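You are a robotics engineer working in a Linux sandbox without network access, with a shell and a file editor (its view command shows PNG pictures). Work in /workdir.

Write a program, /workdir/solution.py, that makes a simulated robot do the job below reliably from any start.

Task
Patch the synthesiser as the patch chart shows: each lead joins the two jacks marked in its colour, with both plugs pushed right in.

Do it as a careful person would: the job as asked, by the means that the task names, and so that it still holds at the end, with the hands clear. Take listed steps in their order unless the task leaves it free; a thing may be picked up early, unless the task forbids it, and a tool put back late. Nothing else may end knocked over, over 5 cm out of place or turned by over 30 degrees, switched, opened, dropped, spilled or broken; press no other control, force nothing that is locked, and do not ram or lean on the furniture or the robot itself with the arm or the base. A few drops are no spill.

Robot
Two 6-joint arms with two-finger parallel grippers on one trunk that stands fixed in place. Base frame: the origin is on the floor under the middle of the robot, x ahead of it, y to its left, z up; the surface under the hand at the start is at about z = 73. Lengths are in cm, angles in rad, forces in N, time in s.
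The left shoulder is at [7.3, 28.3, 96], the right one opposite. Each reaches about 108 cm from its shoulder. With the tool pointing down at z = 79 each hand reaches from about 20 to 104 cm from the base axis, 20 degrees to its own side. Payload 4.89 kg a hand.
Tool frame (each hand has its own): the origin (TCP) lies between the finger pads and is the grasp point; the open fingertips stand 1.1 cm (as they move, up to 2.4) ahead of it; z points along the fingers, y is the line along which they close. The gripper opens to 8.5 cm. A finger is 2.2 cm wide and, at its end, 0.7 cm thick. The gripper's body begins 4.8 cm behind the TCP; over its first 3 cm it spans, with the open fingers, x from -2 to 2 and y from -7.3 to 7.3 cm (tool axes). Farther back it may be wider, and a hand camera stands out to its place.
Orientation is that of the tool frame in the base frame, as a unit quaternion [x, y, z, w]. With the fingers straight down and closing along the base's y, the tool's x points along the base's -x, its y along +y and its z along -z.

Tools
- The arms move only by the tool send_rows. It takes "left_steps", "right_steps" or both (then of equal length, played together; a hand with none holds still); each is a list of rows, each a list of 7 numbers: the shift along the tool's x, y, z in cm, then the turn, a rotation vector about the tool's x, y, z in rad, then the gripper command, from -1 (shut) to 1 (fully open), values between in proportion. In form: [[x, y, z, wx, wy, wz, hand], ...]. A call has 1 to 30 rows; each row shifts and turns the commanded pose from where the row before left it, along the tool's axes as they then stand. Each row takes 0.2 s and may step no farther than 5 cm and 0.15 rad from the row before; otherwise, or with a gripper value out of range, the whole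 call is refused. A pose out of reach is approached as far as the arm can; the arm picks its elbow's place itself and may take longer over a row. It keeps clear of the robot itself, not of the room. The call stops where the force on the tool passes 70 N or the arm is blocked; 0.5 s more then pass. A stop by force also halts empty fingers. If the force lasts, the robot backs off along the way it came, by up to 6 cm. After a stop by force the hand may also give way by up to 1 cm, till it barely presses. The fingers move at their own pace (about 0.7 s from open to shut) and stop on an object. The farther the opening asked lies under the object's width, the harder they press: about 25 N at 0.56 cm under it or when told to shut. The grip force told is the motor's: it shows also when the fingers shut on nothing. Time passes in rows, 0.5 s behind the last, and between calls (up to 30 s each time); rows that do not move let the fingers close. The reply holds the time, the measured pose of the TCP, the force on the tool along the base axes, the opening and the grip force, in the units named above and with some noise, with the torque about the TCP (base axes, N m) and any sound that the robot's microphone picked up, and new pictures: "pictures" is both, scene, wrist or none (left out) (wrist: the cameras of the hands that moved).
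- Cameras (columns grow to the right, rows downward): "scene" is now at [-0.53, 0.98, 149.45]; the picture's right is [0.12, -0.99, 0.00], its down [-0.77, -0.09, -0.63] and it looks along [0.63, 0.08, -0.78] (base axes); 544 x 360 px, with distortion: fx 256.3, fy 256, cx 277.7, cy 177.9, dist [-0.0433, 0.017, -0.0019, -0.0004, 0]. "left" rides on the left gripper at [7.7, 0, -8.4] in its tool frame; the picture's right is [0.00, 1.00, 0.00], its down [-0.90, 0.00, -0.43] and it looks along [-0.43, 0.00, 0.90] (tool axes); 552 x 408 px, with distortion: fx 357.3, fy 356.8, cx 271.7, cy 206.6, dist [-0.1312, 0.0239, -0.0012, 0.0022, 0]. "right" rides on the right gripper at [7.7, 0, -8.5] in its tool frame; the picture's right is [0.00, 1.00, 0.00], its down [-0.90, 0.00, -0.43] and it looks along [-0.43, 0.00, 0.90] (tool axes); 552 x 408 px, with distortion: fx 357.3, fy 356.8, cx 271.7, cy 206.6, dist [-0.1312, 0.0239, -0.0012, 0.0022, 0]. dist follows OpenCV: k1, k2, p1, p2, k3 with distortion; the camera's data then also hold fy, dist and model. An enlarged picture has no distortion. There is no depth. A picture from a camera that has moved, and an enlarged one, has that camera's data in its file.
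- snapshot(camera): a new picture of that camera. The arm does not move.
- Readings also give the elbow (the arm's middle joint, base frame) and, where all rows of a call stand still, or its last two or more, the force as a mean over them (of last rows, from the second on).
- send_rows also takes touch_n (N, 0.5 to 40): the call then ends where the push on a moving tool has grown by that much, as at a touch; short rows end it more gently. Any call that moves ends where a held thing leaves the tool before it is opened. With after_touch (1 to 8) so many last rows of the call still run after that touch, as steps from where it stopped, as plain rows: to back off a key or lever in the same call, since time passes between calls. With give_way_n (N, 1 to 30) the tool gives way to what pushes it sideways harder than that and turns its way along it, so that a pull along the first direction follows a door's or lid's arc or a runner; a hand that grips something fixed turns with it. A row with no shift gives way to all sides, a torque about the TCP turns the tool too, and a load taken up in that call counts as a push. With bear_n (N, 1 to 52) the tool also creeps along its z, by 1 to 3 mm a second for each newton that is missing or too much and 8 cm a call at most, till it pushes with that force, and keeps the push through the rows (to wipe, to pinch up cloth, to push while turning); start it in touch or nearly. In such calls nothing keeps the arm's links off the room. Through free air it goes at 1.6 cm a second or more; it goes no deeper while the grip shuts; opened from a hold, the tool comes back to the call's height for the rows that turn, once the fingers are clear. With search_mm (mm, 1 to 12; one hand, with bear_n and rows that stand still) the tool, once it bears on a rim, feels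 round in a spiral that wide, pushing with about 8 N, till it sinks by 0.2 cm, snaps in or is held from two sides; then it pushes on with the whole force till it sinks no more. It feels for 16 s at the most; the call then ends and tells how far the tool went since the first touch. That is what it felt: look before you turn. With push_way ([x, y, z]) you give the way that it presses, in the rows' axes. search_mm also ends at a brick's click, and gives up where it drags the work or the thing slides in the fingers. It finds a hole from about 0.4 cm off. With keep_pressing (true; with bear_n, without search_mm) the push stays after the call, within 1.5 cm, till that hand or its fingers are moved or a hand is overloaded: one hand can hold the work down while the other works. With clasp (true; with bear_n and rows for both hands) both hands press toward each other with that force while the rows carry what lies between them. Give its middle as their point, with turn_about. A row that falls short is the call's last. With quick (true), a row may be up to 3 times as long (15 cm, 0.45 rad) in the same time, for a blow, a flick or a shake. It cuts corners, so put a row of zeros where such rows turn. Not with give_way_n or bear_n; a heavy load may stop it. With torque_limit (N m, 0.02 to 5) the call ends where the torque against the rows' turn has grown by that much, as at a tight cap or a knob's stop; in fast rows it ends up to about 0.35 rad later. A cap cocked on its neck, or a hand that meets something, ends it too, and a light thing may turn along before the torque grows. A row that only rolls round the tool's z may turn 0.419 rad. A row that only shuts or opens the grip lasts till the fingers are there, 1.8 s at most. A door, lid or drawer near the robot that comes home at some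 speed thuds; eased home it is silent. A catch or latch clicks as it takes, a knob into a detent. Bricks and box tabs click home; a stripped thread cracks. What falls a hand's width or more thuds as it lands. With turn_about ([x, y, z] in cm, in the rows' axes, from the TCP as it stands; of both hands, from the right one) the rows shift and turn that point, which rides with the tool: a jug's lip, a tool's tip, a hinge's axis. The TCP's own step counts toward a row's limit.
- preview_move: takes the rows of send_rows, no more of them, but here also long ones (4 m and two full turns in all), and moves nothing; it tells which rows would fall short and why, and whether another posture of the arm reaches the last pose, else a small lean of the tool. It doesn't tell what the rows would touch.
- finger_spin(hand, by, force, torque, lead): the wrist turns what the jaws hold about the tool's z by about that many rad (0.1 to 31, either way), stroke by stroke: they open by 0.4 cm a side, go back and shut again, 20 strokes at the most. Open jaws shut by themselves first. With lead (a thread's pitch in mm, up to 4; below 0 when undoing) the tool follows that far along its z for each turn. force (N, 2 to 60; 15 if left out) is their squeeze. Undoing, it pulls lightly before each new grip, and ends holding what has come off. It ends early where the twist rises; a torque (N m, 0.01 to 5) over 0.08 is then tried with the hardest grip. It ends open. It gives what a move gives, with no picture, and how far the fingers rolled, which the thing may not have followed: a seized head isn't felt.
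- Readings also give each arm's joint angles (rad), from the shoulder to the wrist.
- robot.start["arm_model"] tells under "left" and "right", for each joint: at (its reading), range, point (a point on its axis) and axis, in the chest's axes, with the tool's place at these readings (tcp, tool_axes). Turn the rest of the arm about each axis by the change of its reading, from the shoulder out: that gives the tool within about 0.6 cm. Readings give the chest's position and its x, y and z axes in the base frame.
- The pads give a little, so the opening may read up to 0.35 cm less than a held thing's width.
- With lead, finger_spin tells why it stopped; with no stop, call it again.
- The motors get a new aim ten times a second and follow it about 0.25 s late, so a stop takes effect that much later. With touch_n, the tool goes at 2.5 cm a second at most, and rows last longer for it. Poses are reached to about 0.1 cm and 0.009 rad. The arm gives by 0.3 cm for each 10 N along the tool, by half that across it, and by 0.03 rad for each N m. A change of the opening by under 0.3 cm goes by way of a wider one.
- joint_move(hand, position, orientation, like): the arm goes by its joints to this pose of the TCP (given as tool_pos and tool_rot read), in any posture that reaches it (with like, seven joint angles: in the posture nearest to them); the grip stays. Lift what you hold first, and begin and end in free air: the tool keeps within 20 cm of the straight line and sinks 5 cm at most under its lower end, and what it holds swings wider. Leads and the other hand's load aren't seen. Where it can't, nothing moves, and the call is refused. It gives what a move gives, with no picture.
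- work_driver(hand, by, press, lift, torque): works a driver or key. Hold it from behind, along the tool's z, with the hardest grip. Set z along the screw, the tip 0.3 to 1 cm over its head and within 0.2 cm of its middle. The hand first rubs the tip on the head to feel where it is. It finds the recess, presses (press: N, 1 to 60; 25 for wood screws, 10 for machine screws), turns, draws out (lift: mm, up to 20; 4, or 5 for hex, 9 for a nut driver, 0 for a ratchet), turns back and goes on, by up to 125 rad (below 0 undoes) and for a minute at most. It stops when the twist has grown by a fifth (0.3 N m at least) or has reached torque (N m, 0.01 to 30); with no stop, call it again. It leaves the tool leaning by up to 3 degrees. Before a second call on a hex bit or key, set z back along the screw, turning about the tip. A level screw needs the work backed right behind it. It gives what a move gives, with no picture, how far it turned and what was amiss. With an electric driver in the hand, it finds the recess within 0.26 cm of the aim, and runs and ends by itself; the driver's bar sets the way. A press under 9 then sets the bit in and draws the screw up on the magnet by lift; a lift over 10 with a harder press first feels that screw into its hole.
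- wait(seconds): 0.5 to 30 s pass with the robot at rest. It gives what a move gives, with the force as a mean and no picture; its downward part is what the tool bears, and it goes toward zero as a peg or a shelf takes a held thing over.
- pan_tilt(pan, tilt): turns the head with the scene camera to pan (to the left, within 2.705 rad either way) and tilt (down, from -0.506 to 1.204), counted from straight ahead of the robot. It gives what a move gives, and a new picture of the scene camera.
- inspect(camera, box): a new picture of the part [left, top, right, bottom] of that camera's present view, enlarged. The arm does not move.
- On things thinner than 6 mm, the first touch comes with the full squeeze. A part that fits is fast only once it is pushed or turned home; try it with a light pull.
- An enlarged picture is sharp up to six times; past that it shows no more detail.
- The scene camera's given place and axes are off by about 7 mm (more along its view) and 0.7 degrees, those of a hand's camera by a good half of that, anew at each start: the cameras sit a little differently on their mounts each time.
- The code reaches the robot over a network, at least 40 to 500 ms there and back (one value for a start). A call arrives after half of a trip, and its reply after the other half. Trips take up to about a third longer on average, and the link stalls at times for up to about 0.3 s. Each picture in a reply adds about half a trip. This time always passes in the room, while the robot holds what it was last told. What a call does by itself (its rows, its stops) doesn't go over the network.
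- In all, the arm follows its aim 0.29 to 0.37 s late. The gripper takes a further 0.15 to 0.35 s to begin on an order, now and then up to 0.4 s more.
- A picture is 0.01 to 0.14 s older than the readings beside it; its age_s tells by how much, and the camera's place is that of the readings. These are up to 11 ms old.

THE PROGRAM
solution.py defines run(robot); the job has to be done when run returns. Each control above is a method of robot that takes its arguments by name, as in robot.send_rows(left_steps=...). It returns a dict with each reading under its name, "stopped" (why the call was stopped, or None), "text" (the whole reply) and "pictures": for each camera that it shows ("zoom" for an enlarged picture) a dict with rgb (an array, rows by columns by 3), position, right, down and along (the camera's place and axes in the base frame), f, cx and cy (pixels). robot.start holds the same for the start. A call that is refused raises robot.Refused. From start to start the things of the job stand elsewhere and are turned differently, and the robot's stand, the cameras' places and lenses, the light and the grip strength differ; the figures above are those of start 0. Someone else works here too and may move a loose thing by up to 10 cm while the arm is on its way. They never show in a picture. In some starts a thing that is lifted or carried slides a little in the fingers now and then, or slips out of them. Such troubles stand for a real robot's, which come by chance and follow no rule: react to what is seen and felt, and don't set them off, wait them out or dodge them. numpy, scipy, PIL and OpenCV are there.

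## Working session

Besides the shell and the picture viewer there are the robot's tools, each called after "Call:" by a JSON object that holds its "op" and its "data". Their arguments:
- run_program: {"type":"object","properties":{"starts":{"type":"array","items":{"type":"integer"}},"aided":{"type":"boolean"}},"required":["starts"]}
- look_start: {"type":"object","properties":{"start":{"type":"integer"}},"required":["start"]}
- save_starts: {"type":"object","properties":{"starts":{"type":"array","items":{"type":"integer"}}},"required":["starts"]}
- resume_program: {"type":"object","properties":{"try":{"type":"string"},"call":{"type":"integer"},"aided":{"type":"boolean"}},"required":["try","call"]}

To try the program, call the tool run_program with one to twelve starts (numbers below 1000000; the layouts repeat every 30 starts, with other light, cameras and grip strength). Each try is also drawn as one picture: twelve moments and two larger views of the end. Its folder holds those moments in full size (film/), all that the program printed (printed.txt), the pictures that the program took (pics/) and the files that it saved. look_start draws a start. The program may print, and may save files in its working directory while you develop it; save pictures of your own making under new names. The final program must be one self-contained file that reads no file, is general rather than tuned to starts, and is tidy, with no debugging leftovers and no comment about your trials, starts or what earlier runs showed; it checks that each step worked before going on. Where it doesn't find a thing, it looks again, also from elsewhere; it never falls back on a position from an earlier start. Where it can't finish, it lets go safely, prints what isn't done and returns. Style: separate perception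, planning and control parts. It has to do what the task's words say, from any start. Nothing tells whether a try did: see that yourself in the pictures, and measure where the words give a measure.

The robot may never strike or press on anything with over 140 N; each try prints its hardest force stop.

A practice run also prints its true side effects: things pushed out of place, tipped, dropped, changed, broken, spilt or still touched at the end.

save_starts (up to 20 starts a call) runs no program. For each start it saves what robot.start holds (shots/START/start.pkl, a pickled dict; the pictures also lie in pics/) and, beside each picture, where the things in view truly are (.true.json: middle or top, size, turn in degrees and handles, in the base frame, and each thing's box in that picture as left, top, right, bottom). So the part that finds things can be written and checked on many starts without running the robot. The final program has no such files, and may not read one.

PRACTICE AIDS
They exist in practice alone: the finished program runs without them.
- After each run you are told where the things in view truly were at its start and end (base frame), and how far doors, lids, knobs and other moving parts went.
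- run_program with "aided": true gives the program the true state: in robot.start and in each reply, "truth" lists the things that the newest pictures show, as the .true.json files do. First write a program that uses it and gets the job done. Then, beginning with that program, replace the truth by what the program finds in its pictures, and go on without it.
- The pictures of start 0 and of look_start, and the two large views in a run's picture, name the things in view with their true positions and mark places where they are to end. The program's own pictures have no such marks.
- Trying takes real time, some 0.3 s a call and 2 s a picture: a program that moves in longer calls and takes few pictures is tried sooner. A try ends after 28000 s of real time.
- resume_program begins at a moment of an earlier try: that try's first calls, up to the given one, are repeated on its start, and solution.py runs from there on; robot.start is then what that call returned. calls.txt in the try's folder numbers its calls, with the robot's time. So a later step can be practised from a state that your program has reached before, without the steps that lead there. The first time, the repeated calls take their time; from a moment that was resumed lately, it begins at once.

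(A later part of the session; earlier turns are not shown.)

```bash
cd /workdir && cat src/d_plug.py; for f in exp/trace.py exp/two.py exp/go.py dev.py mont.py; do echo "### $f"; cat $f; done
```

```text
# ======================================================================================
# Perception: plugs and cables
# ======================================================================================

def plug_cover(along, aside, slant, softness):
    """How much of a plug's coloured part lies on a line of sight that passes its axis at this
    place and distance. Slant is the cotangent of the angle between the line and the axis."""
    def inside(depth):
        return 0.5 + 0.5 * np.tanh(depth / softness)

    bulge = slant * np.sqrt(np.maximum(BARREL_RADIUS ** 2 - aside ** 2, 0.0) + 1e-3)
    barrel = inside(BARREL_RADIUS - aside) * inside(bulge - along) * inside(along + BARREL_LENGTH + bulge)
    radius = np.interp(-along, [BARREL_LENGTH, PLUG_LENGTH], SLEEVE_RADII)
    return np.maximum(barrel, inside(radius - aside) * inside(-along - BARREL_LENGTH / 2))


def spot_plugs(view, colour, plane, half_size, turns):
    """Plugs that seem to lie in a plane, best first, each with its score. Turns (degrees, from
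    the plane's first axis) are the ways in which the pin may point."""
    step = 0.16
    area, window = grid(*half_size, step), grid(2.7, 2.7, step)
    plan = np.multiply(*view.resample(view.likeness[colour], plane.at(area)))
    plan = cv2.copyMakeBorder(plan, *[len(window) // 2] * 4, cv2.BORDER_CONSTANT)
    best, best_turn = np.zeros(area.shape[:2], np.float32), np.zeros(area.shape[:2])
    for degrees in turns:
        along, aside, _ = np.moveaxis(window @ turned(UP, degrees), -1, 0)
        along, aside = along - BARREL_LENGTH / 2, np.abs(aside)
        region = ((aside < 1.1) & (along < 1.0) & (along > -PLUG_LENGTH - 0.2)).astype(np.float32)
        cover = plug_cover(along, aside, 0.0, 0.15).astype(np.float32) * region
        scores = (2 * cv2.matchTemplate(plan, cover, cv2.TM_CCORR)
                  / (cv2.matchTemplate(plan ** 2, region, cv2.TM_CCORR) + np.sum(cover ** 2)))
        best_turn[scores > best] = degrees
        best = np.maximum(best, scores)
    found = []
    while len(found) < 4 and best.max() > 0.86:
        spot = np.unravel_index(np.argmax(best), best.shape)
        axis = plane.axes @ turned(UP, best_turn[spot])[:, 0]
        found.append((best[spot], Plug(plane.at(area[spot]) + axis * BARREL_LENGTH / 2, axis)))
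        best[np.linalg.norm(area - area[spot], axis=-1) < 3.0] = 0.0
    return found


class Outline:
    """The lines of sight around a plug in one view, with how much of its colour each shows."""

    def __init__(self, view, colour, plug, softness, holder):
        scale = view.pixels_per_cm(plug.middle)
        ends = view.pixel([plug.along(0.7), plug.along(-PLUG_LENGTH)])
        margin, stride = (BARREL_RADIUS + 0.2 + 3 * softness) * scale, max(int(softness * scale * 0.8), 1)
        low = np.clip(ends.min(0) - margin, 0, view.size).astype(int)
        high = np.clip(ends.max(0) + margin, 0, view.size).astype(int)
        columns, rows = np.mgrid[low[0]:high[0]:stride, low[1]:high[1]:stride].reshape(2, -1)
        self.eye, self.rays = view.camera.origin, view.ray(np.column_stack([columns, rows]))
        self.rays /= np.linalg.norm(self.rays, axis=1, keepdims=True)
        self.softness = max(softness, 1.2 / scale)
        along, aside, _ = self._passes(plug)
        usable = (along > 0.1 - PLUG_LENGTH) & (along < 0.7 + softness) & (aside < margin / scale)
        usable &= view.coloured(but=colour)[rows, columns] < 0.4
        if holder is not None:
            usable &= ~self._behind_fingers(plug, holder)
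        self.rays = self.rays[usable]
        self.seen = blur(view.likeness[colour], max(0.8 * softness * scale, 0.3))[rows, columns][usable]

    def _passes(self, plug):
        normal, offset = np.cross(plug.axis, self.rays), self.eye - plug.shoulder
        cosine, sine = self.rays @ plug.axis, np.linalg.norm(normal, axis=1)
        along = (offset @ plug.axis - cosine * (self.rays @ offset)) / sine ** 2
        return along, np.abs(normal @ offset) / sine, np.abs(cosine) / sine

    def _behind_fingers(self, plug, holder):
        distances = np.linalg.norm(plug.middle - self.eye) - np.linspace(0.0, 2.0, 9)
        x, y, z = np.moveaxis(np.abs(holder.local(self.eye + distances[:, None, None] * self.rays)), -1, 0)
        return np.any((x < FINGER_HALF_WIDTH + 0.1) & (y < 1.3) & (z < FINGER_REACH + 0.1), 0)

    def cover(self, plug):
        return plug_cover(*self._passes(plug), self.softness)

    def agreement(self, plug):
        cover = self.cover(plug)
        return 2 * cover @ self.seen / (cover @ cover + self.seen @ self.seen + 1.0)


def fit_plug(views, colour, guess, shift_spread, tilt_spread, holder=None):
    """The plug near a guess that fits its outline in all views, and how well (up to 1) it fits
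    the worst. The spreads (along x, y, z of the base; as slopes) tell how good the guess is."""
    sideways = np.linalg.svd(guess.axis[None])[2][1:]

    def plug_at(x):
        axis = unit(guess.axis + x[3:] @ sideways)
        return Plug(guess.middle + x[:3] + axis * BARREL_LENGTH / 2, axis)

    def misses(x):
        plug = plug_at(x)
        return np.concatenate([(outline.cover(plug) - outline.seen) / 0.3 for outline in outlines]
                              + [3 * x[:3] / shift_spread, 3 * (plug.axis - guess.axis) / tilt_spread])

    x = np.zeros(5)
    for softness in (0.3, 0.12, 0.05):
        outlines = [Outline(view, colour, plug_at(x), softness, holder) for view in views]
        x = least_squares(misses, x, loss=robust_but_for_last(6), x_scale=[1, 1, 1, 0.5, 0.5], max_nfev=15,
                          xtol=1e-3).x
    return plug_at(x), min(outline.agreement(plug_at(x)) for outline in outlines)


def robust_but_for_last(count):
    """A loss for least_squares that forgives outliers, but not in the last residuals."""
    def loss(squares):
        values = np.array([2 * (np.sqrt(1 + squares) - 1), (1 + squares) ** -0.5, -0.5 * (1 + squares) ** -1.5])
        values[:, -count:] = squares[-count:], np.ones(count), np.zeros(count)
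        return values
    return loss


def lying_plugs(view, colour, middle, half_size, chart):
    """The plugs of a colour that lie level around a point, at about its height."""
    found = []
    for _, guess in spot_plugs(view, colour, Frame(middle, np.eye(3)), half_size, range(0, 360, 10)):
        plug, agreement = fit_plug([view], colour, guess, [1.0, 1.0, 0.05], [0.3, 0.3, 0.03])
        if agreement > 0.95 and not on_chart(view, plug.middle, chart):
            found.append(plug)
    return found


def resting_plug(view, colour, seen):
    """A lying plug again in a close view, which also tells its height; None if it has gone."""
    for _, guess in spot_plugs(view, colour, Frame(seen.middle, np.eye(3)), (3.0, 3.0), range(0, 360, 10))[:1]:
        plug, agreement = fit_plug([view], colour, guess, [1.0, 1.0, 0.05], [0.3, 0.3, 0.03])
        if agreement > 0.85:
            return plug
    return None


def on_chart(view, point, chart):
    """Whether the chart's sheet is what the view shows on the way to this point."""
    eye, point = chart.local(view.camera.origin), chart.local(point)
    crossing = eye + (point - eye) * eye[2] / (eye[2] - point[2])
    return point[2] < 0 and np.all((crossing[:2] > CHART_SHEET[0, :2] + 1.5) & (crossing[:2] < CHART_SHEET[1, :2]))


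def hanging_plug(view, colour, near, reach):
    """The plug that hangs pin down within reach of a point, its distance judged by its size."""
    sight = near - view.camera.origin
    ahead = unit(sight)
    aside = unit(np.cross(UP, ahead))
    axes = np.column_stack([np.cross(aside, ahead), aside, ahead])      # the first points down
    found = []
    for ratio in np.exp(np.linspace(-0.3, 0.3, 5) * min(reach / 10, 1.0)):
        plane = Frame(view.camera.origin + ratio * sight, axes)
        found += spot_plugs(view, colour, plane, (reach + 2.0, reach + 2.0), range(-50, 51, 10))
    return max(found, key=lambda spot: spot[0])[1] if found else None


def crossing_point(first_eye, first_point, second_eye, second_point):
    """Where the second line of sight passes nearest to the first."""
    ways = np.column_stack([first_eye - first_point, second_point - second_eye])
    return second_eye + ways[:, 1] * np.linalg.lstsq(ways, first_eye - second_eye, rcond=None)[0][1]


def entries_under(view, colour, synth):
    """Points (in the panel's frame) where a lead goes out of sight at the synthesiser. There are
    none if it keeps away from it, or is seen unbroken from end to end."""
    area = grid(55.0, 45.0, 0.15, CABLE_RADIUS - CASE_HEIGHT)
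    lead = np.multiply(*view.resample(view.likeness[colour], synth.at(area))) > 0.4
    corners = np.array([[u * CASE_HALF[0], v * CASE_HALF[1], z] for u in (-1, 1) for v in (-1, 1)
                        for z in (-CASE_HEIGHT, 0.0)])
    shadow = synth.local(view.on_level(view.pixel(synth.at(corners)), TABLE_Z + CABLE_RADIUS))
    outside = np.ones(lead.shape, np.uint8)
    cv2.fillConvexPoly(outside, cv2.convexHull(np.round((shadow - area[0, 0])[:, :2] / 0.15).astype(np.int32)), 0)
    lead &= outside > 0
    touching = lead & (cv2.distanceTransform(outside, cv2.DIST_L2, 5) * 0.15 < 0.55)
    _, pieces = cv2.connectedComponents(cv2.dilate(lead.astype(np.uint8), np.ones((5, 5), np.uint8)))
    for piece in np.unique(pieces[touching]):
        if 2 * cv2.minEnclosingCircle(area[lead & (pieces == piece), :2].astype(np.float32))[1] > CABLE_LENGTH + 3.0:
            return area[:0, 0]
    return area[touching] if touching.sum() >= 3 else area[:0, 0]
### exp/trace.py
# development tracing
import pickle, time as _time, inspect as _inspect, traceback as _tb
np.set_printoptions(precision=2,suppress=True,linewidth=200)
_LOG=open('trace.txt','w'); _J={'truth':[],'n':0,'t':0}
def LOG(*a): print(f"[{_J['n']:3d} {_J['t']:6.1f}]",*a,file=_LOG,flush=True)
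class _Spy:
    def __init__(s,r): s._r=r; s.start=r.start; s.Refused=r.Refused
    def __getattr__(s,n):
        f=getattr(s._r,n)
        def g(**k):
            rep=f(**k); _J['n']+=1; _J['t']=rep.get('time_s',_J['t'])
            if rep.get('pictures') and 'truth' in rep: _J['truth']=rep['truth']
            fr=[x.function for x in _inspect.stack(0)[1:7] if x.function not in('_send','w','g','move','look','look_closely','set_opening')][:1]
            if n=='send_rows':
                hs=[h for h in HANDS if h+'_steps' in k]
                LOG('  ',fr[0],len(k[hs[0]+'_steps']),*[f"{h[0].upper()} {rep[h+'_tool_pos']} F{rep[h+'_force']} g{rep[h+'_finger_gap']}" for h in hs],rep['stopped'] or '')
                if 'short' in rep['text'] or 'reach' in rep['text']: LOG('     TEXT',rep['text'].split('\n')[-1][:300])
            else: LOG('  ',fr[0],n,k)
            return rep
        return g
def _true(colour,p):
    T=[t for t in _J['truth'] if t['name']==colour+' patch plug']
    if not T: return ''
    t=min(T,key=lambda t:np.linalg.norm(t['centre']-p.along(-1.1)))
    return f"err {p.along(-1.1)-t['centre']} tilt {angle_between(p.axis,-UP):.1f}/{t.get('tilt')}"
_fit=fit_plug
def fit_plug(views,colour,guess,*a,**k):
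    p,ag=_fit(views,colour,guess,*a,**k)
    LOG('fit',_inspect.stack(0)[1].function,len(views),colour,p.shoulder,p.axis,'moved',p.middle-guess.middle,f'ag {ag:.3f}',_true(colour,p)); return p,ag
_hole=find_hole
def _wrap(cls,name,after=None):
    f=getattr(cls,name)
    def w(s,*a,**k):
        LOG('>',name,*[x for x in a if isinstance(x,(str,Exception))])
        r=f(s,*a,**k)
        if after: LOG('<',name,after(s,r,*a))
        return r
    setattr(cls,name,w)
def _inh(s,h):
    p=s.in_hand[h]; return f"in hand d {(p.shoulder-UPRIGHT.shoulder)@np.column_stack([FORWARD,[0,1,0],PIN_WAY])} ang {np.degrees(p.axis@np.column_stack([FORWARD,[0,1,0]]))}"
for _n in ['pick_up','draw_out','let_hang','plug_in','push_home','pull_out','recover','put_down']: _wrap(Job,_n)
_wrap(Job,'take_loose_plug',lambda s,r,c,h:_inh(s,h)+f' spot off {s.plug_of(h).middle-s.spot}')
_wrap(Job,'measure',lambda s,r,c,h,j:_inh(s,h)+f' hole {s.synth.local(r)[:2]-JACKS[j]}')
_wrap(Bench,'track',lambda s,r,v:f'{r:.2f} {s.synth.origin} {s.synth.heading:.2f}')
_wrap(Bench,'survey',lambda s,r:f'{s.synth.origin} {s.synth.heading:.2f} chart {s.synth.local(s.chart.origin)} {len(r)} {s.side_of}')
_cg=Job.choose_grasp
def _cg2(s,c):
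    r=_cg(s,c); g=r[0] if isinstance(r,tuple) else r
    LOG('grasp',c,g.hand,g.lifter,g.lift,s.synth.local(g.pose.origin),'z',g.pose.axes[:,2],g.opening,round(g.cost,2)); return r
Job.choose_grasp=_cg2
### exp/two.py
_po=plan_order
def plan_order(p): return _po(p)[:2]
MOST_TROUBLES=3
### exp/go.py
def run(robot):
    try: run_final(_Spy(robot))
    except Exception: LOG(_tb.format_exc()); print(_tb.format_exc())
    print('cpu',round(_time.process_time()),'t',_J['t'])
### dev.py
import glob,json,pickle,cv2,numpy as np,time,sys
for f in sorted(glob.glob('/workdir/src/*.py')): exec(compile(open(f).read(),f,'exec'))
from mont import mont
def start(s): return pickle.load(open(f'/workdir/shots/{s}/start.pkl','rb'))
def truth(s):
    T={}
    for c in ['scene','left','right']:
        for t in json.load(open(f'/workdir/shots/{s}/pics/000_{c}.true.json'))['things']: T[(t['name'],tuple(t['centre']))]=t
    return list(T.values())
def pic(f):
    p=json.load(open(f[:-4]+'.json')); p['rgb']=cv2.imread(f)[:,:,::-1].copy(); return p
np.set_printoptions(precision=2,suppress=True,linewidth=160)
def survey(s,run='013'):
    D=pickle.load(open(f'/workdir/runs/{run}_start{s}/views.pkl','rb'))
    o,h,err=pickle.load(open(f'/workdir/runs/{run}_start{s}/cal.pkl','rb')); sy=Synth(o[0],o[1],h,o[2])
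    W={h:table_colour(View(D['near',h]),sy) for h in HANDS}; W['scene']=table_colour(View(D['scene']),sy); err['scene']=np.zeros(6)
    V={k:View(p,err[c],W[c]) for k,p in D.items() for c in [k[1] if isinstance(k,tuple) else 'scene']}
    return sy,V
### mont.py
import sys,cv2,numpy as np,glob
def mont(ims,out,cols=3,w=552,h=410,labels=None):
    T=[]
    for i,im in enumerate(ims):
        s=min(w/im.shape[1],h/im.shape[0]); im=cv2.resize(im,(int(im.shape[1]*s),int(im.shape[0]*s)),interpolation=cv2.INTER_AREA if s<1 else cv2.INTER_CUBIC)
        t=np.zeros((h,w,3),np.uint8); t[:im.shape[0],:im.shape[1]]=im
        if labels: cv2.putText(t,labels[i],(3,14),0,0.5,(0,0,0),3); cv2.putText(t,labels[i],(3,14),0,0.5,(0,255,255),1)
        T.append(t)
    cols=min(cols,len(T))
    while len(T)%cols: T.append(T[0]*0)
    cv2.imwrite(out,np.vstack([np.hstack(T[i:i+cols]) for i in range(0,len(T),cols)]))
if __name__=='__main__':
    a=sys.argv[1:]; cols=3; w=552
    if a[0].startswith('-c'): cols=int(a.pop(0)[2:])
    if a[0].startswith('-w'): w=int(a.pop(0)[2:])
    mont([cv2.imread(f) for f in a],'/workdir/v/m.png',cols,w,int(w*410/552),[f.split('/')[-1][:-4] for f in a])
```

Call:
{"op": "run_program", "data": {"starts": [0,11,18], "aided": true}}

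```text
start 0: the program ran to its end; ended at 118 s after 80 calls; force stops 0; side effects: patch red a is still touched; picture: runs/015_start0/film.png
truly, at the start (base frame, cm): red patch lead middle [74.3, 32.0, 73.2]; red patch plug middle [58.1, 29.9, 73.5], turned 93.0 degrees; red patch plug middle [90.4, 34.3, 73.5], turned -122.0 degrees; yellow patch lead middle [69.1, 31.1, 73.4]; yellow patch plug middle [53.1, 34.8, 73.5], turned -103.0 degrees; yellow patch plug middle [85.3, 28.9, 73.5], turned 87.0 degrees; blue patch lead middle [75.1, -19.7, 73.5]; blue patch plug middle [67.3, -32.7, 74.2], turned 27.0 degrees; blue patch plug middle [89.3, -14.7, 73.5], turned 89.0 degrees; green patch lead middle [61.9, -11.9, 73.2]; green patch plug middle [46.3, -16.9, 73.5], turned 109.0 degrees; green patch plug middle [77.5, -7.0, 73.5], turned -75.0 degrees; purple patch lead middle [77.1, -21.5, 73.2]; purple patch plug middle [61.0, -24.3, 73.5], turned -83.0 degrees; purple patch plug middle [93.3, -18.6, 73.5], turned 102.0 degrees; synthesiser oscillator knob middle [63.6, 20.3, 78.7], turned to 0.0 degrees (shut 0.0, open 280.0)
truly, at the end (base frame, cm): red patch lead middle [58.9, 20.5, 89.8]; red patch plug middle [55.1, 13.8, 89.2], turned -85.0 degrees; red patch plug middle [59.2, 18.8, 79.1], turned -149.0 degrees; yellow patch lead middle [68.9, 31.2, 73.3]; yellow patch plug middle [52.5, 32.1, 73.5], turned -101.0 degrees; yellow patch plug middle [85.2, 31.8, 73.5], turned 98.0 degrees; blue patch lead middle [75.1, -19.7, 73.5]; blue patch plug middle [67.3, -32.7, 74.2], turned 32.0 degrees; blue patch plug middle [89.3, -14.7, 73.5], turned 89.0 degrees; green patch lead middle [61.9, -11.9, 73.2]; green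 patch plug middle [46.3, -16.9, 73.5], turned 109.0 degrees; green patch plug middle [77.5, -7.0, 73.5], turned -75.0 degrees; purple patch lead middle [77.1, -21.5, 73.2]; purple patch plug middle [61.0, -24.3, 73.5], turned -83.0 degrees; purple patch plug middle [93.3, -18.6, 73.5], turned 102.0 degrees; synthesiser filter knob middle [63.2, 12.1, 78.7], turned to 140.0 degrees (shut 0.0, open 280.0)
truly, parts that move: synthesiser oscillator knob turns from 0 (shut) to 280 (open) degrees: 0 at the start, 0 to 0 on the way, 0 at the end; synthesiser amplifier knob turns from 0 (shut) to 280 (open) degrees: 0 at the start, 0 to 0 on the way, 0 at the end; synthesiser modulator knob turns from 0 (shut) to 280 (open) degrees: 140 at the start, 140 to 140 on the way, 140 at the end; synthesiser envelope knob turns from 0 (shut) to 280 (open) degrees: 0 at the start, 0 to 0 on the way, 0 at the end; synthesiser filter knob turns from 0 (shut) to 280 (open) degrees: 140 at the start, 140 to 140 on the way, 140 at the end
red lead: the pin met the rim of OSC RAMP
red lead: the pin met the rim of FILTER IN
red lead: the plug has slid in the fingers
red lead: not yet
red lead: not yet
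cpu 16 t 117.8

start 11: the program ran to its end; ended at 136 s after 73 calls; force stops 0; side effects: patch red a is still touched; picture: runs/015_start11/film.png
truly, at the start (base frame, cm): red patch lead middle [67.3, 24.1, 73.3]; red patch plug middle [50.9, 23.0, 73.5], turned 100.0 degrees; red patch plug middle [83.6, 24.8, 73.5], turned -88.0 degrees; yellow patch lead middle [65.8, 16.5, 73.2]; yellow patch plug middle [49.5, 14.6, 73.5], turned -86.0 degrees; yellow patch plug middle [82.1, 18.4, 73.5], turned 98.0 degrees; blue patch lead middle [69.2, -10.6, 73.2]; blue patch plug middle [52.9, -11.8, 73.5], turned 97.0 degrees; blue patch plug middle [85.6, -9.4, 73.5], turned 173.0 degrees; green patch lead middle [64.8, -16.8, 73.2]; green patch plug middle [48.4, -17.3, 73.5], turned 93.0 degrees; green patch plug middle [81.2, -16.4, 73.5], turned -91.0 degrees; purple patch lead middle [72.7, -18.9, 73.2]; purple patch plug middle [56.3, -18.3, 73.5], turned -95.0 degrees; purple patch plug middle [89.1, -19.4, 73.5], turned 89.0 degrees; red t-shirt middle [68.9, -39.7, 74.0]
truly, at the end (base frame, cm): red patch lead middle [64.4, 16.7, 90.7]; red patch plug middle [58.5, 12.4, 88.1], turned 109.0 degrees; red patch plug middle [63.7, 18.6, 79.1], turned 90.0 degrees; yellow patch plug middle [49.5, 14.6, 73.5], turned -88.0 degrees; yellow patch plug middle [82.1, 18.4, 73.5], turned 101.0 degrees; blue patch lead middle [69.2, -10.6, 73.2]; blue patch plug middle [85.6, -9.4, 73.5], turned 173.0 degrees; green patch lead middle [64.8, -16.8, 73.2]; green patch plug middle [48.4, -17.3, 73.5], turned 93.0 degrees; purple patch lead middle [72.7, -18.9, 73.2]; purple patch plug middle [89.1, -19.4, 73.5], turned 89.0 degrees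; synthesiser filter knob middle [68.5, 12.4, 78.7], turned to 140.0 degrees (shut 0.0, open 280.0); synthesiser middle [64.3, 9.2, 75.7], turned -85.0 degrees; synthesiser envelope knob middle [69.0, 6.2, 78.7], turned to 0.0 degrees (shut 0.0, open 280.0); synthesiser oscillator knob middle [67.8, 20.6, 78.7], turned to 0.0 degrees (shut 0.0, open 280.0); synthesiser modulator knob middle [69.4, 1.6, 78.7], turned to 140.0 degrees (shut 0.0, open 280.0)
truly, parts that move: synthesiser amplifier knob turns from 0 (shut) to 280 (open) degrees: 0 at the start, 0 to 0 on the way, 0 at the end; synthesiser oscillator knob turns from 0 (shut) to 280 (open) degrees: 0 at the start, 0 to 0 on the way, 0 at the end; synthesiser modulator knob turns from 0 (shut) to 280 (open) degrees: 140 at the start, 140 to 140 on the way, 140 at the end; synthesiser envelope knob turns from 0 (shut) to 280 (open) degrees: 0 at the start, 0 to 0 on the way, 0 at the end; synthesiser filter knob turns from 0 (shut) to 280 (open) degrees: 140 at the start, 140 to 140 on the way, 140 at the end
red lead: the plug has slid in the fingers
red lead: not yet
red lead: not yet
cpu 14 t 135.5

start 18: the program ran to its end; ended at 293 s after 165 calls; force stops 0; side effects: patch green a is still touched; patch green b is still touched; picture: runs/015_start18/film.png
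truly, at the start (base frame, cm): red patch lead middle [70.2, 36.0, 73.2]; red patch plug middle [53.8, 35.5, 73.5], turned 95.0 degrees; red patch plug middle [86.6, 36.5, 73.5], turned -97.0 degrees; yellow patch lead middle [60.2, 28.2, 73.3]; yellow patch plug middle [44.3, 24.3, 73.5], turned 106.0 degrees; yellow patch plug middle [76.1, 32.0, 73.5], turned -79.0 degrees; blue patch lead middle [62.3, -3.9, 73.2]; blue patch plug middle [45.9, -4.4, 73.5], turned 96.0 degrees; blue patch plug middle [78.7, -3.4, 73.5], turned 102.0 degrees; green patch lead middle [62.2, 0.8, 73.2]; green patch plug middle [45.8, 0.2, 73.5], turned 94.0 degrees; green patch plug middle [78.6, 1.4, 73.5], turned -90.0 degrees; purple patch lead middle [70.4, -18.4, 73.2]; purple patch plug middle [54.4, -14.9, 73.5], turned -105.0 degrees; purple patch plug middle [86.5, -21.7, 73.5], turned 80.0 degrees; synthesiser oscillator knob middle [67.6, 23.7, 78.7], turned to 0.0 degrees (shut 0.0, open 280.0)
truly, at the end (base frame, cm): red patch lead middle [66.3, 20.2, 87.0]; red patch plug middle [63.2, 22.5, 79.1], turned -103.0 degrees; red patch plug middle [63.1, 17.7, 79.1], turned -92.0 degrees; yellow patch lead middle [60.2, 32.5, 73.4]; yellow patch plug middle [43.8, 32.9, 73.5], turned 85.0 degrees; yellow patch plug middle [76.6, 33.1, 73.5], turned -85.0 degrees; blue patch plug middle [47.0, 0.6, 73.5], turned 65.0 degrees; green patch lead middle [63.5, 23.2, 93.4]; green patch plug middle [63.0, 25.9, 80.5], turned 159.0 degrees; green patch plug middle [58.6, 15.6, 95.4], turned -29.0 degrees; purple patch lead middle [70.4, -18.4, 73.2]; purple patch plug middle [86.5, -21.7, 73.5], turned 80.0 degrees; synthesiser oscillator knob middle [67.6, 24.0, 78.7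], turned to 0.0 degrees (shut 0.0, open 280.0); synthesiser filter knob middle [67.3, 15.8, 78.7], turned to 140.0 degrees (shut 0.0, open 280.0); synthesiser middle [62.7, 13.1, 75.7], turned -92.0 degrees; synthesiser envelope knob middle [67.1, 9.5, 78.7], turned to 0.0 degrees (shut 0.0, open 280.0)
truly, parts that move: synthesiser oscillator knob turns from 0 (shut) to 280 (open) degrees: 0 at the start, 0 to 0 on the way, 0 at the end; synthesiser amplifier knob turns from 0 (shut) to 280 (open) degrees: 0 at the start, 0 to 0 on the way, 0 at the end; synthesiser modulator knob turns from 0 (shut) to 280 (open) degrees: 140 at the start, 140 to 140 on the way, 140 at the end; synthesiser filter knob turns from 0 (shut) to 280 (open) degrees: 140 at the start, 140 to 140 on the way, 140 at the end; synthesiser envelope knob turns from 0 (shut) to 280 (open) degrees: 0 at the start, 0 to 0 on the way, 0 at the end
red lead: the pin met the rim of OSC RAMP
green lead: the lead is caught
green lead: the pin met the rim of OSC PITCH
green lead: the pin met the rim of OSC PITCH
green lead: the pin met the rim of OSC PITCH
green lead: the pin met the rim of OSC PITCH
green lead: the pin does not enter OSC PITCH
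green lead: the pin met the rim of OSC PITCH
green lead: the pin met the rim of OSC PITCH
green lead: the pin met the rim of OSC PITCH
green lead: the pin met the rim of OSC PITCH
green lead: the pin does not enter OSC PITCH
cpu 24 t 292.9
```

```bash
cd /workdir; cut -c1-230 runs/015_start0/trace.txt | sed -n '14,200p'
```

```text
[ 13   14.9]    survey snapshot {'camera': 'right'}
[ 13   14.9] < survey [58.65  9.42 77.98] -2.59 chart [-7.35 42.93 11.42] 5 {'red': {'left': np.float32(283.15305), 'right': np.float32(200.76234)}, 'yellow': {'left': np.float32(632.86816), 'right': np.float32(280.28467)}, 'green
[ 13   14.9] > pick_up red
[ 14   19.5]    stand_by 12 L [52.98, 30.92, 105.63] F[0.1, 0.0, 0.0] g8.52 R [51.04, -11.12, 105.36] F[-0.4, 0.5, 0.0] g8.5 
[ 15   19.5]    views_of_table snapshot {'camera': 'left'}
[ 15   19.5] > track
[ 15   19.5] < track 0.02 [58.66  9.44 77.98] -2.65
[ 15   19.5] fit lying_plugs 1 red [57.15 29.88 73.48] [-1. -0. -0.] moved [0.02 0.04 0.  ] ag 0.994 err [ 0.15 -0.01 -0.02] tilt 90.0/90
[ 15   19.5] fit lying_plugs 1 red [91.57 34.24 73.48] [1.   0.03 0.  ] moved [-0.32  0.03 -0.  ] ag 0.990 err [ 0.07 -0.1  -0.02] tilt 90.1/90
[ 15   19.5] grasp red left None 0.0 [-26.1   29.24  -2.38] z [ 0.57  0.02 -0.82] 2.4 -1.03
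[ 16   24.9]    pick_up 14 L [86.31, 33.68, 79.54] F[1.0, -0.4, 0.0] g2.44 R [51.38, -11.4, 105.68] F[-0.1, 0.2, 0.8] g8.5 
[ 17   24.9]    pick_up inspect {'camera': 'left', 'box': [198, 111, 367, 280]}
[ 17   24.9] fit resting_plug 1 red [91.59 34.34 73.44] [ 1.    0.03 -0.01] moved [-0.62 -0.06 -0.03] ag 0.995 err [ 0.09  0.   -0.05] tilt 89.7/90
[ 18   27.1]    pick_up 4 L [88.96, 34.51, 77.06] F[-0.6, 0.9, 0.5] g2.44 
[ 19   29.5]    pick_up 6 L [89.15, 34.22, 75.59] F[0.1, 0.9, 2.0] g2.44 stopped in row 6 (left hand): the force on the tool changed by as much as was asked; the commanded pose now lies on the row's line, as far along as the tool 
[ 20   31.0]    pick_up 1 L [89.14, 34.21, 75.62] F[-0.2, -0.7, 0.8] g1.0 
[ 21   32.9]    pick_up 5 L [86.72, 34.11, 84.78] F[0.0, -0.5, 0.1] g1.0 
[ 21   32.9] > take_loose_plug red right
[ 22   37.2]    take_loose_plug 17 L [59.84, 29.4, 120.33] F[-0.8, -0.7, -0.3] g1.0 
[ 23   40.7]    take_loose_plug 13 R [43.86, 30.54, 95.86] F[-0.3, -0.1, 0.0] g6.04 
[ 24   40.7]    take_loose_plug snapshot {'camera': 'right'}
[ 25   40.7]    watch_till_still inspect {'camera': 'right', 'box': [210, 175, 327, 293]}
[ 25   40.7] fit watch_till_still 1 red [56.1  37.17 89.45] [ 0.1   0.08 -0.99] moved [ 0.77  0.3  -0.16] ag 0.998 err [ 0.79  0.17 -0.06] tilt 7.6/4
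[ 26   43.6]    wait wait {'seconds': 1.2}
[ 27   43.6]    watch_till_still inspect {'camera': 'right', 'box': [260, 187, 374, 301]}
[ 27   43.6] fit watch_till_still 1 red [55.97 36.09 89.33] [ 0.15  0.07 -0.99] moved [-1.37 -0.51  0.4 ] ag 0.999 err [0.01 0.02 0.01] tilt 9.2/3
[ 28   46.2]    wait wait {'seconds': 1.2}
[ 29   46.2]    watch_till_still inspect {'camera': 'right', 'box': [246, 183, 362, 299]}
[ 29   46.2] fit watch_till_still 1 red [55.32 35.23 89.2 ] [ 0.05  0.01 -1.  ] moved [-1.52 -0.47  0.58] ag 0.999 err [ 0.07  0.02 -0.1 ] tilt 2.7/1
[ 30   48.7]    wait wait {'seconds': 1.2}
[ 31   48.7]    watch_till_still inspect {'camera': 'right', 'box': [237, 177, 355, 296]}
[ 31   48.7] fit watch_till_still 1 red [55.3  35.22 89.2 ] [ 0.07  0.01 -1.  ] moved [-0.04 -0.02  0.01] ag 0.999 err [ 0.03  0.01 -0.1 ] tilt 3.9/1
[ 32   50.9]    take_loose_plug 4 R [49.85, 29.87, 92.03] F[-0.7, -0.1, -0.4] g6.04 
[ 33   50.9]    watch_till_still inspect {'camera': 'right', 'box': [203, 208, 359, 363]}
[ 33   50.9] fit watch_till_still 1 red [55.51 35.46 89.14] [ 0.07  0.05 -1.  ] moved [-0.31 -0.29  0.18] ag 0.995 err [ 0.23  0.21 -0.16] tilt 4.8/1
[ 33   50.9] fit take_loose_plug 2 red [55.25 35.21 89.18] [ 0.02  0.   -1.  ] moved [-0.   -0.    0.01] ag 0.994 err [ 0.03  0.01 -0.12] tilt 1.4/1
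[ 34   53.8]    take_loose_plug 5 R [54.34, 34.57, 92.33] F[-0.7, 0.0, -0.1] g6.04 
[ 35   55.7]    take_loose_plug 1 R [54.36, 34.58, 92.34] F[-0.9, 0.0, 0.7] g1.0 
[ 35   55.7] < take_loose_plug in hand d [-0.29 -0.08  0.11] ang [0.17 0.1 ] spot off [-0.55  1.61  0.51]
[ 35   55.7] > let_hang left
[ 36   60.1]    let_hang 18 L [51.87, 37.62, 101.51] F[0.1, -0.2, 0.5] g1.0 R [50.37, 28.66, 115.09] F[-0.2, 0.1, -0.5] g1.0 
[ 37   62.0]    let_hang 1 L [51.87, 37.62, 101.5] F[-0.3, 0.2, -1.2] g6.05 
[ 38   63.3]    let_hang 2 L [46.86, 43.18, 101.23] F[0.0, 1.4, 0.3] g6.05 
[ 38   63.3] > take_loose_plug red left
[ 39   65.5]    take_loose_plug 7 L [44.22, 37.99, 95.87] F[-0.3, 0.6, -0.5] g6.05 
[ 40   65.5]    take_loose_plug snapshot {'camera': 'left'}
[ 41   65.5]    watch_till_still inspect {'camera': 'left', 'box': [215, 160, 353, 297]}
[ 41   65.5] fit watch_till_still 1 red [52.15 36.2  90.52] [ 0.31  0.51 -0.8 ] moved [ 0.14 -0.08 -0.06] ag 0.999 err [ 0.12 -0.06  0.01] tilt 36.5/36
[ 42   68.4]    wait wait {'seconds': 1.2}
[ 43   68.4]    watch_till_still inspect {'camera': 'left', 'box': [207, 158, 354, 305]}
[ 43   68.4] fit watch_till_still 1 red [52.16 36.21 90.52] [ 0.3   0.51 -0.8 ] moved [ 0.01 -0.   -0.  ] ag 0.999 err [ 0.13 -0.06  0.01] tilt 36.5/36
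[ 44   70.7]    take_loose_plug 4 L [46.97, 41.06, 93.21] F[0.6, 0.1, 1.0] g6.05 
[ 45   70.7]    watch_till_still inspect {'camera': 'left', 'box': [190, 200, 350, 359]}
[ 45   70.7] fit watch_till_still 1 red [52.68 35.55 90.41] [ 0.42  0.37 -0.82] moved [-0.59  0.58  0.11] ag 0.998 err [ 0.51 -0.56 -0.08] tilt 34.4/36
[ 45   70.7] fit take_loose_plug 2 red [52.1  36.21 90.53] [ 0.32  0.5  -0.81] moved [ 0.01 -0.    0.  ] ag 0.995 err [ 0.05 -0.04  0.02] tilt 36.3/36
[ 46   73.9]    take_loose_plug 7 L [50.18, 35.71, 93.35] F[0.7, 0.3, 0.3] g6.05 
[ 47   75.8]    take_loose_plug 1 L [50.2, 35.66, 93.31] F[0.0, -0.5, -0.7] g0.98 
[ 47   75.8] < take_loose_plug in hand d [ 0.04 -0.05  0.06] ang [-0.21  0.74] spot off [-4.08  1.97  1.6 ]
[ 47   75.8] > plug_in red left OSC RAMP
[ 48   78.8]    plug_in 11 L [52.7, 20.39, 89.49] F[0.4, -0.1, -0.4] g0.98 R [54.28, 7.93, 97.33] F[0.0, 0.2, 1.0] g1.0 
[ 49   78.8]    plug_in snapshot {'camera': 'left'}
[ 49   78.8] > track
[ 49   78.8] < track 0.01 [58.65  9.45 77.98] -2.60
[ 50   81.5]    plug_in 4 L [58.05, 19.12, 84.66] F[-0.5, -0.8, 0.9] g0.98 
[ 50   81.5] > measure red left OSC RAMP
[ 51   81.5]    measure inspect {'camera': 'left', 'box': [228, 100, 318, 346]}
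[ 52   81.5]    measure inspect {'camera': 'right', 'box': [227, 114, 317, 202]}
[ 52   81.5] fit measure 2 red [59.3  18.79 81.5 ] [-0.02  0.03 -1.  ] moved [-0.06  0.02 -0.04] ag 0.974 err [ 0.02 -0.04  0.  ] tilt 2.0/0
[ 52   81.5] < measure in hand d [-0.05 -0.    0.09] ang [-1.69  2.26] hole [0.01 0.02]
[ 53   83.6]    plug_in 2 L [57.78, 19.03, 83.3] F[0.0, 0.6, -0.4] g0.98 
[ 54   84.7]    plug_in 1 L [58.04, 19.13, 82.72] F[-0.1, 0.6, 0.0] g0.98 
[ 55   86.5]    plug_in 4 L [57.97, 19.19, 82.42] F[-2.0, -0.3, 1.0] g0.98 stopped in row 4 (left hand): the force on the tool changed by as much as was asked; the commanded pose now lies on the row's line, as far along as the too
[ 56   87.7]    plug_in 2 L [57.93, 19.17, 84.52] F[0.0, -0.3, 0.2] g0.98 
[ 56   87.7] > measure red left OSC RAMP
[ 57   87.7]    measure inspect {'camera': 'left', 'box': [229, 102, 319, 345]}
[ 58   87.7]    measure inspect {'camera': 'right', 'box': [228, 112, 318, 200]}
[ 58   87.7] fit measure 2 red [59.28 18.76 81.45] [ 0.04 -0.03 -1.  ] moved [0.   0.04 0.05] ag 0.985 err [-0.06 -0.01  0.05] tilt 2.6/2
[ 58   87.7] < measure in hand d [0.   0.02 0.04] ang [0.88 1.43] hole [-0.   -0.02]
[ 59   89.9]    plug_in 2 L [58.03, 19.07, 83.45] F[0.0, 1.0, -0.2] g0.98 
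[ 60   91.2]    plug_in 2 L [58.02, 19.04, 82.81] F[-0.2, 0.4, 0.5] g0.98 
[ 61   93.0]    plug_in 5 L [58.02, 19.12, 82.09] F[0.9, 0.0, 3.6] g0.98 
[ 61   93.0] > push_home red left
[ 62   95.5]    push_home 8 L [57.97, 19.11, 81.16] F[-2.8, -0.1, 12.1] g0.98 
[ 63   95.5]    push_home inspect {'camera': 'left', 'box': [228, 184, 318, 346]}
[ 63   95.5] fit push_home 1 red [59.29 18.77 78.01] [ 0.01  0.   -1.  ] moved [0.02 0.03 0.03] ag 0.958 err [-0.02 -0.03  0.01] tilt 0.4/2
[ 64   98.3]    leave_plug 1 L [57.97, 19.11, 81.15] F[0.7, -0.1, 0.3] g1.69 
[ 65  100.5]    leave_plug 7 L [48.69, 21.5, 88.12] F[-0.3, -0.6, 0.2] g1.69 
[ 65  100.5] > plug_in red right FILTER IN
[ 66  103.6]    plug_in 11 L [54.93, 25.55, 97.62] F[1.0, 1.1, 0.3] g1.69 R [52.78, 13.22, 89.9] F[-0.6, -0.3, -0.7] g1.0 
[ 67  103.6]    plug_in snapshot {'camera': 'right'}
[ 67  103.6] > track
[ 67  103.6] < track 0.07 [58.58  9.46 77.98] -2.60
[ 68  106.2]    plug_in 4 R [57.86, 13.71, 84.64] F[0.4, 0.7, 0.4] g1.0 
[ 68  106.2] > measure red right FILTER IN
[ 69  106.2]    measure inspect {'camera': 'right', 'box': [230, 108, 320, 350]}
[ 70  106.2]    measure inspect {'camera': 'left', 'box': [225, 113, 315, 199]}
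[ 70  106.2] fit measure 2 red [58.91 13.82 81.53] [ 0.21  0.06 -0.98] moved [-0.25 -0.01  0.03] ag 0.845 err [-0.12 -0.04 -0.  ] tilt 12.8/1
[ 70  106.2] < measure in hand d [-0.25 -0.01  0.04] ang [12.89  1.8 ] hole [ 0.03 -0.05]
[ 71  108.3]    plug_in 2 R [58.58, 14.07, 83.49] F[0.2, 0.6, 0.2] g1.0 
[ 72  109.4]    plug_in 1 R [58.72, 13.99, 82.9] F[0.4, 0.3, 0.1] g1.0 
[ 73  111.1]    plug_in 4 R [58.61, 13.95, 82.57] F[0.7, 0.0, 1.4] g1.0 stopped in row 4 (right hand): the force on the tool changed by as much as was asked; the commanded pose now lies on the row's line, as far along as the tool 
[ 74  112.3]    plug_in 2 R [58.72, 14.1, 84.6] F[0.1, 0.2, -0.7] g1.0 
[ 74  112.3] > measure red right FILTER IN
[ 75  112.3]    measure inspect {'camera': 'right', 'box': [229, 121, 319, 349]}
[ 76  112.3]    measure inspect {'camera': 'left', 'box': [229, 110, 319, 196]}
[ 76  112.3] fit measure 2 red [59.07 14.02 81.42] [ 0.08  0.02 -1.  ] moved [-0.11 -0.02  0.08] ag 0.951 err [-0.22 -0.1   0.01] tilt 4.9/14
[ 77  114.4]    measure 2 R [54.66, 13.8, 91.3] F[0.2, -0.9, -0.4] g1.0 
[ 77  114.4] > recover the plug has slid in the fingers
[ 78  115.5]    wait wait {'seconds': 0.5}
[ 78  115.5] > pull_out red left OSC RAMP
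[ 78  115.5] > recover not yet
[ 79  116.7]    wait wait {'seconds': 0.5}
[ 79  116.7] > pull_out red left OSC RAMP
[ 79  116.7] > recover not yet
[ 80  117.8]    wait wait {'seconds': 0.5}
[ 80  117.8] > put_down
```

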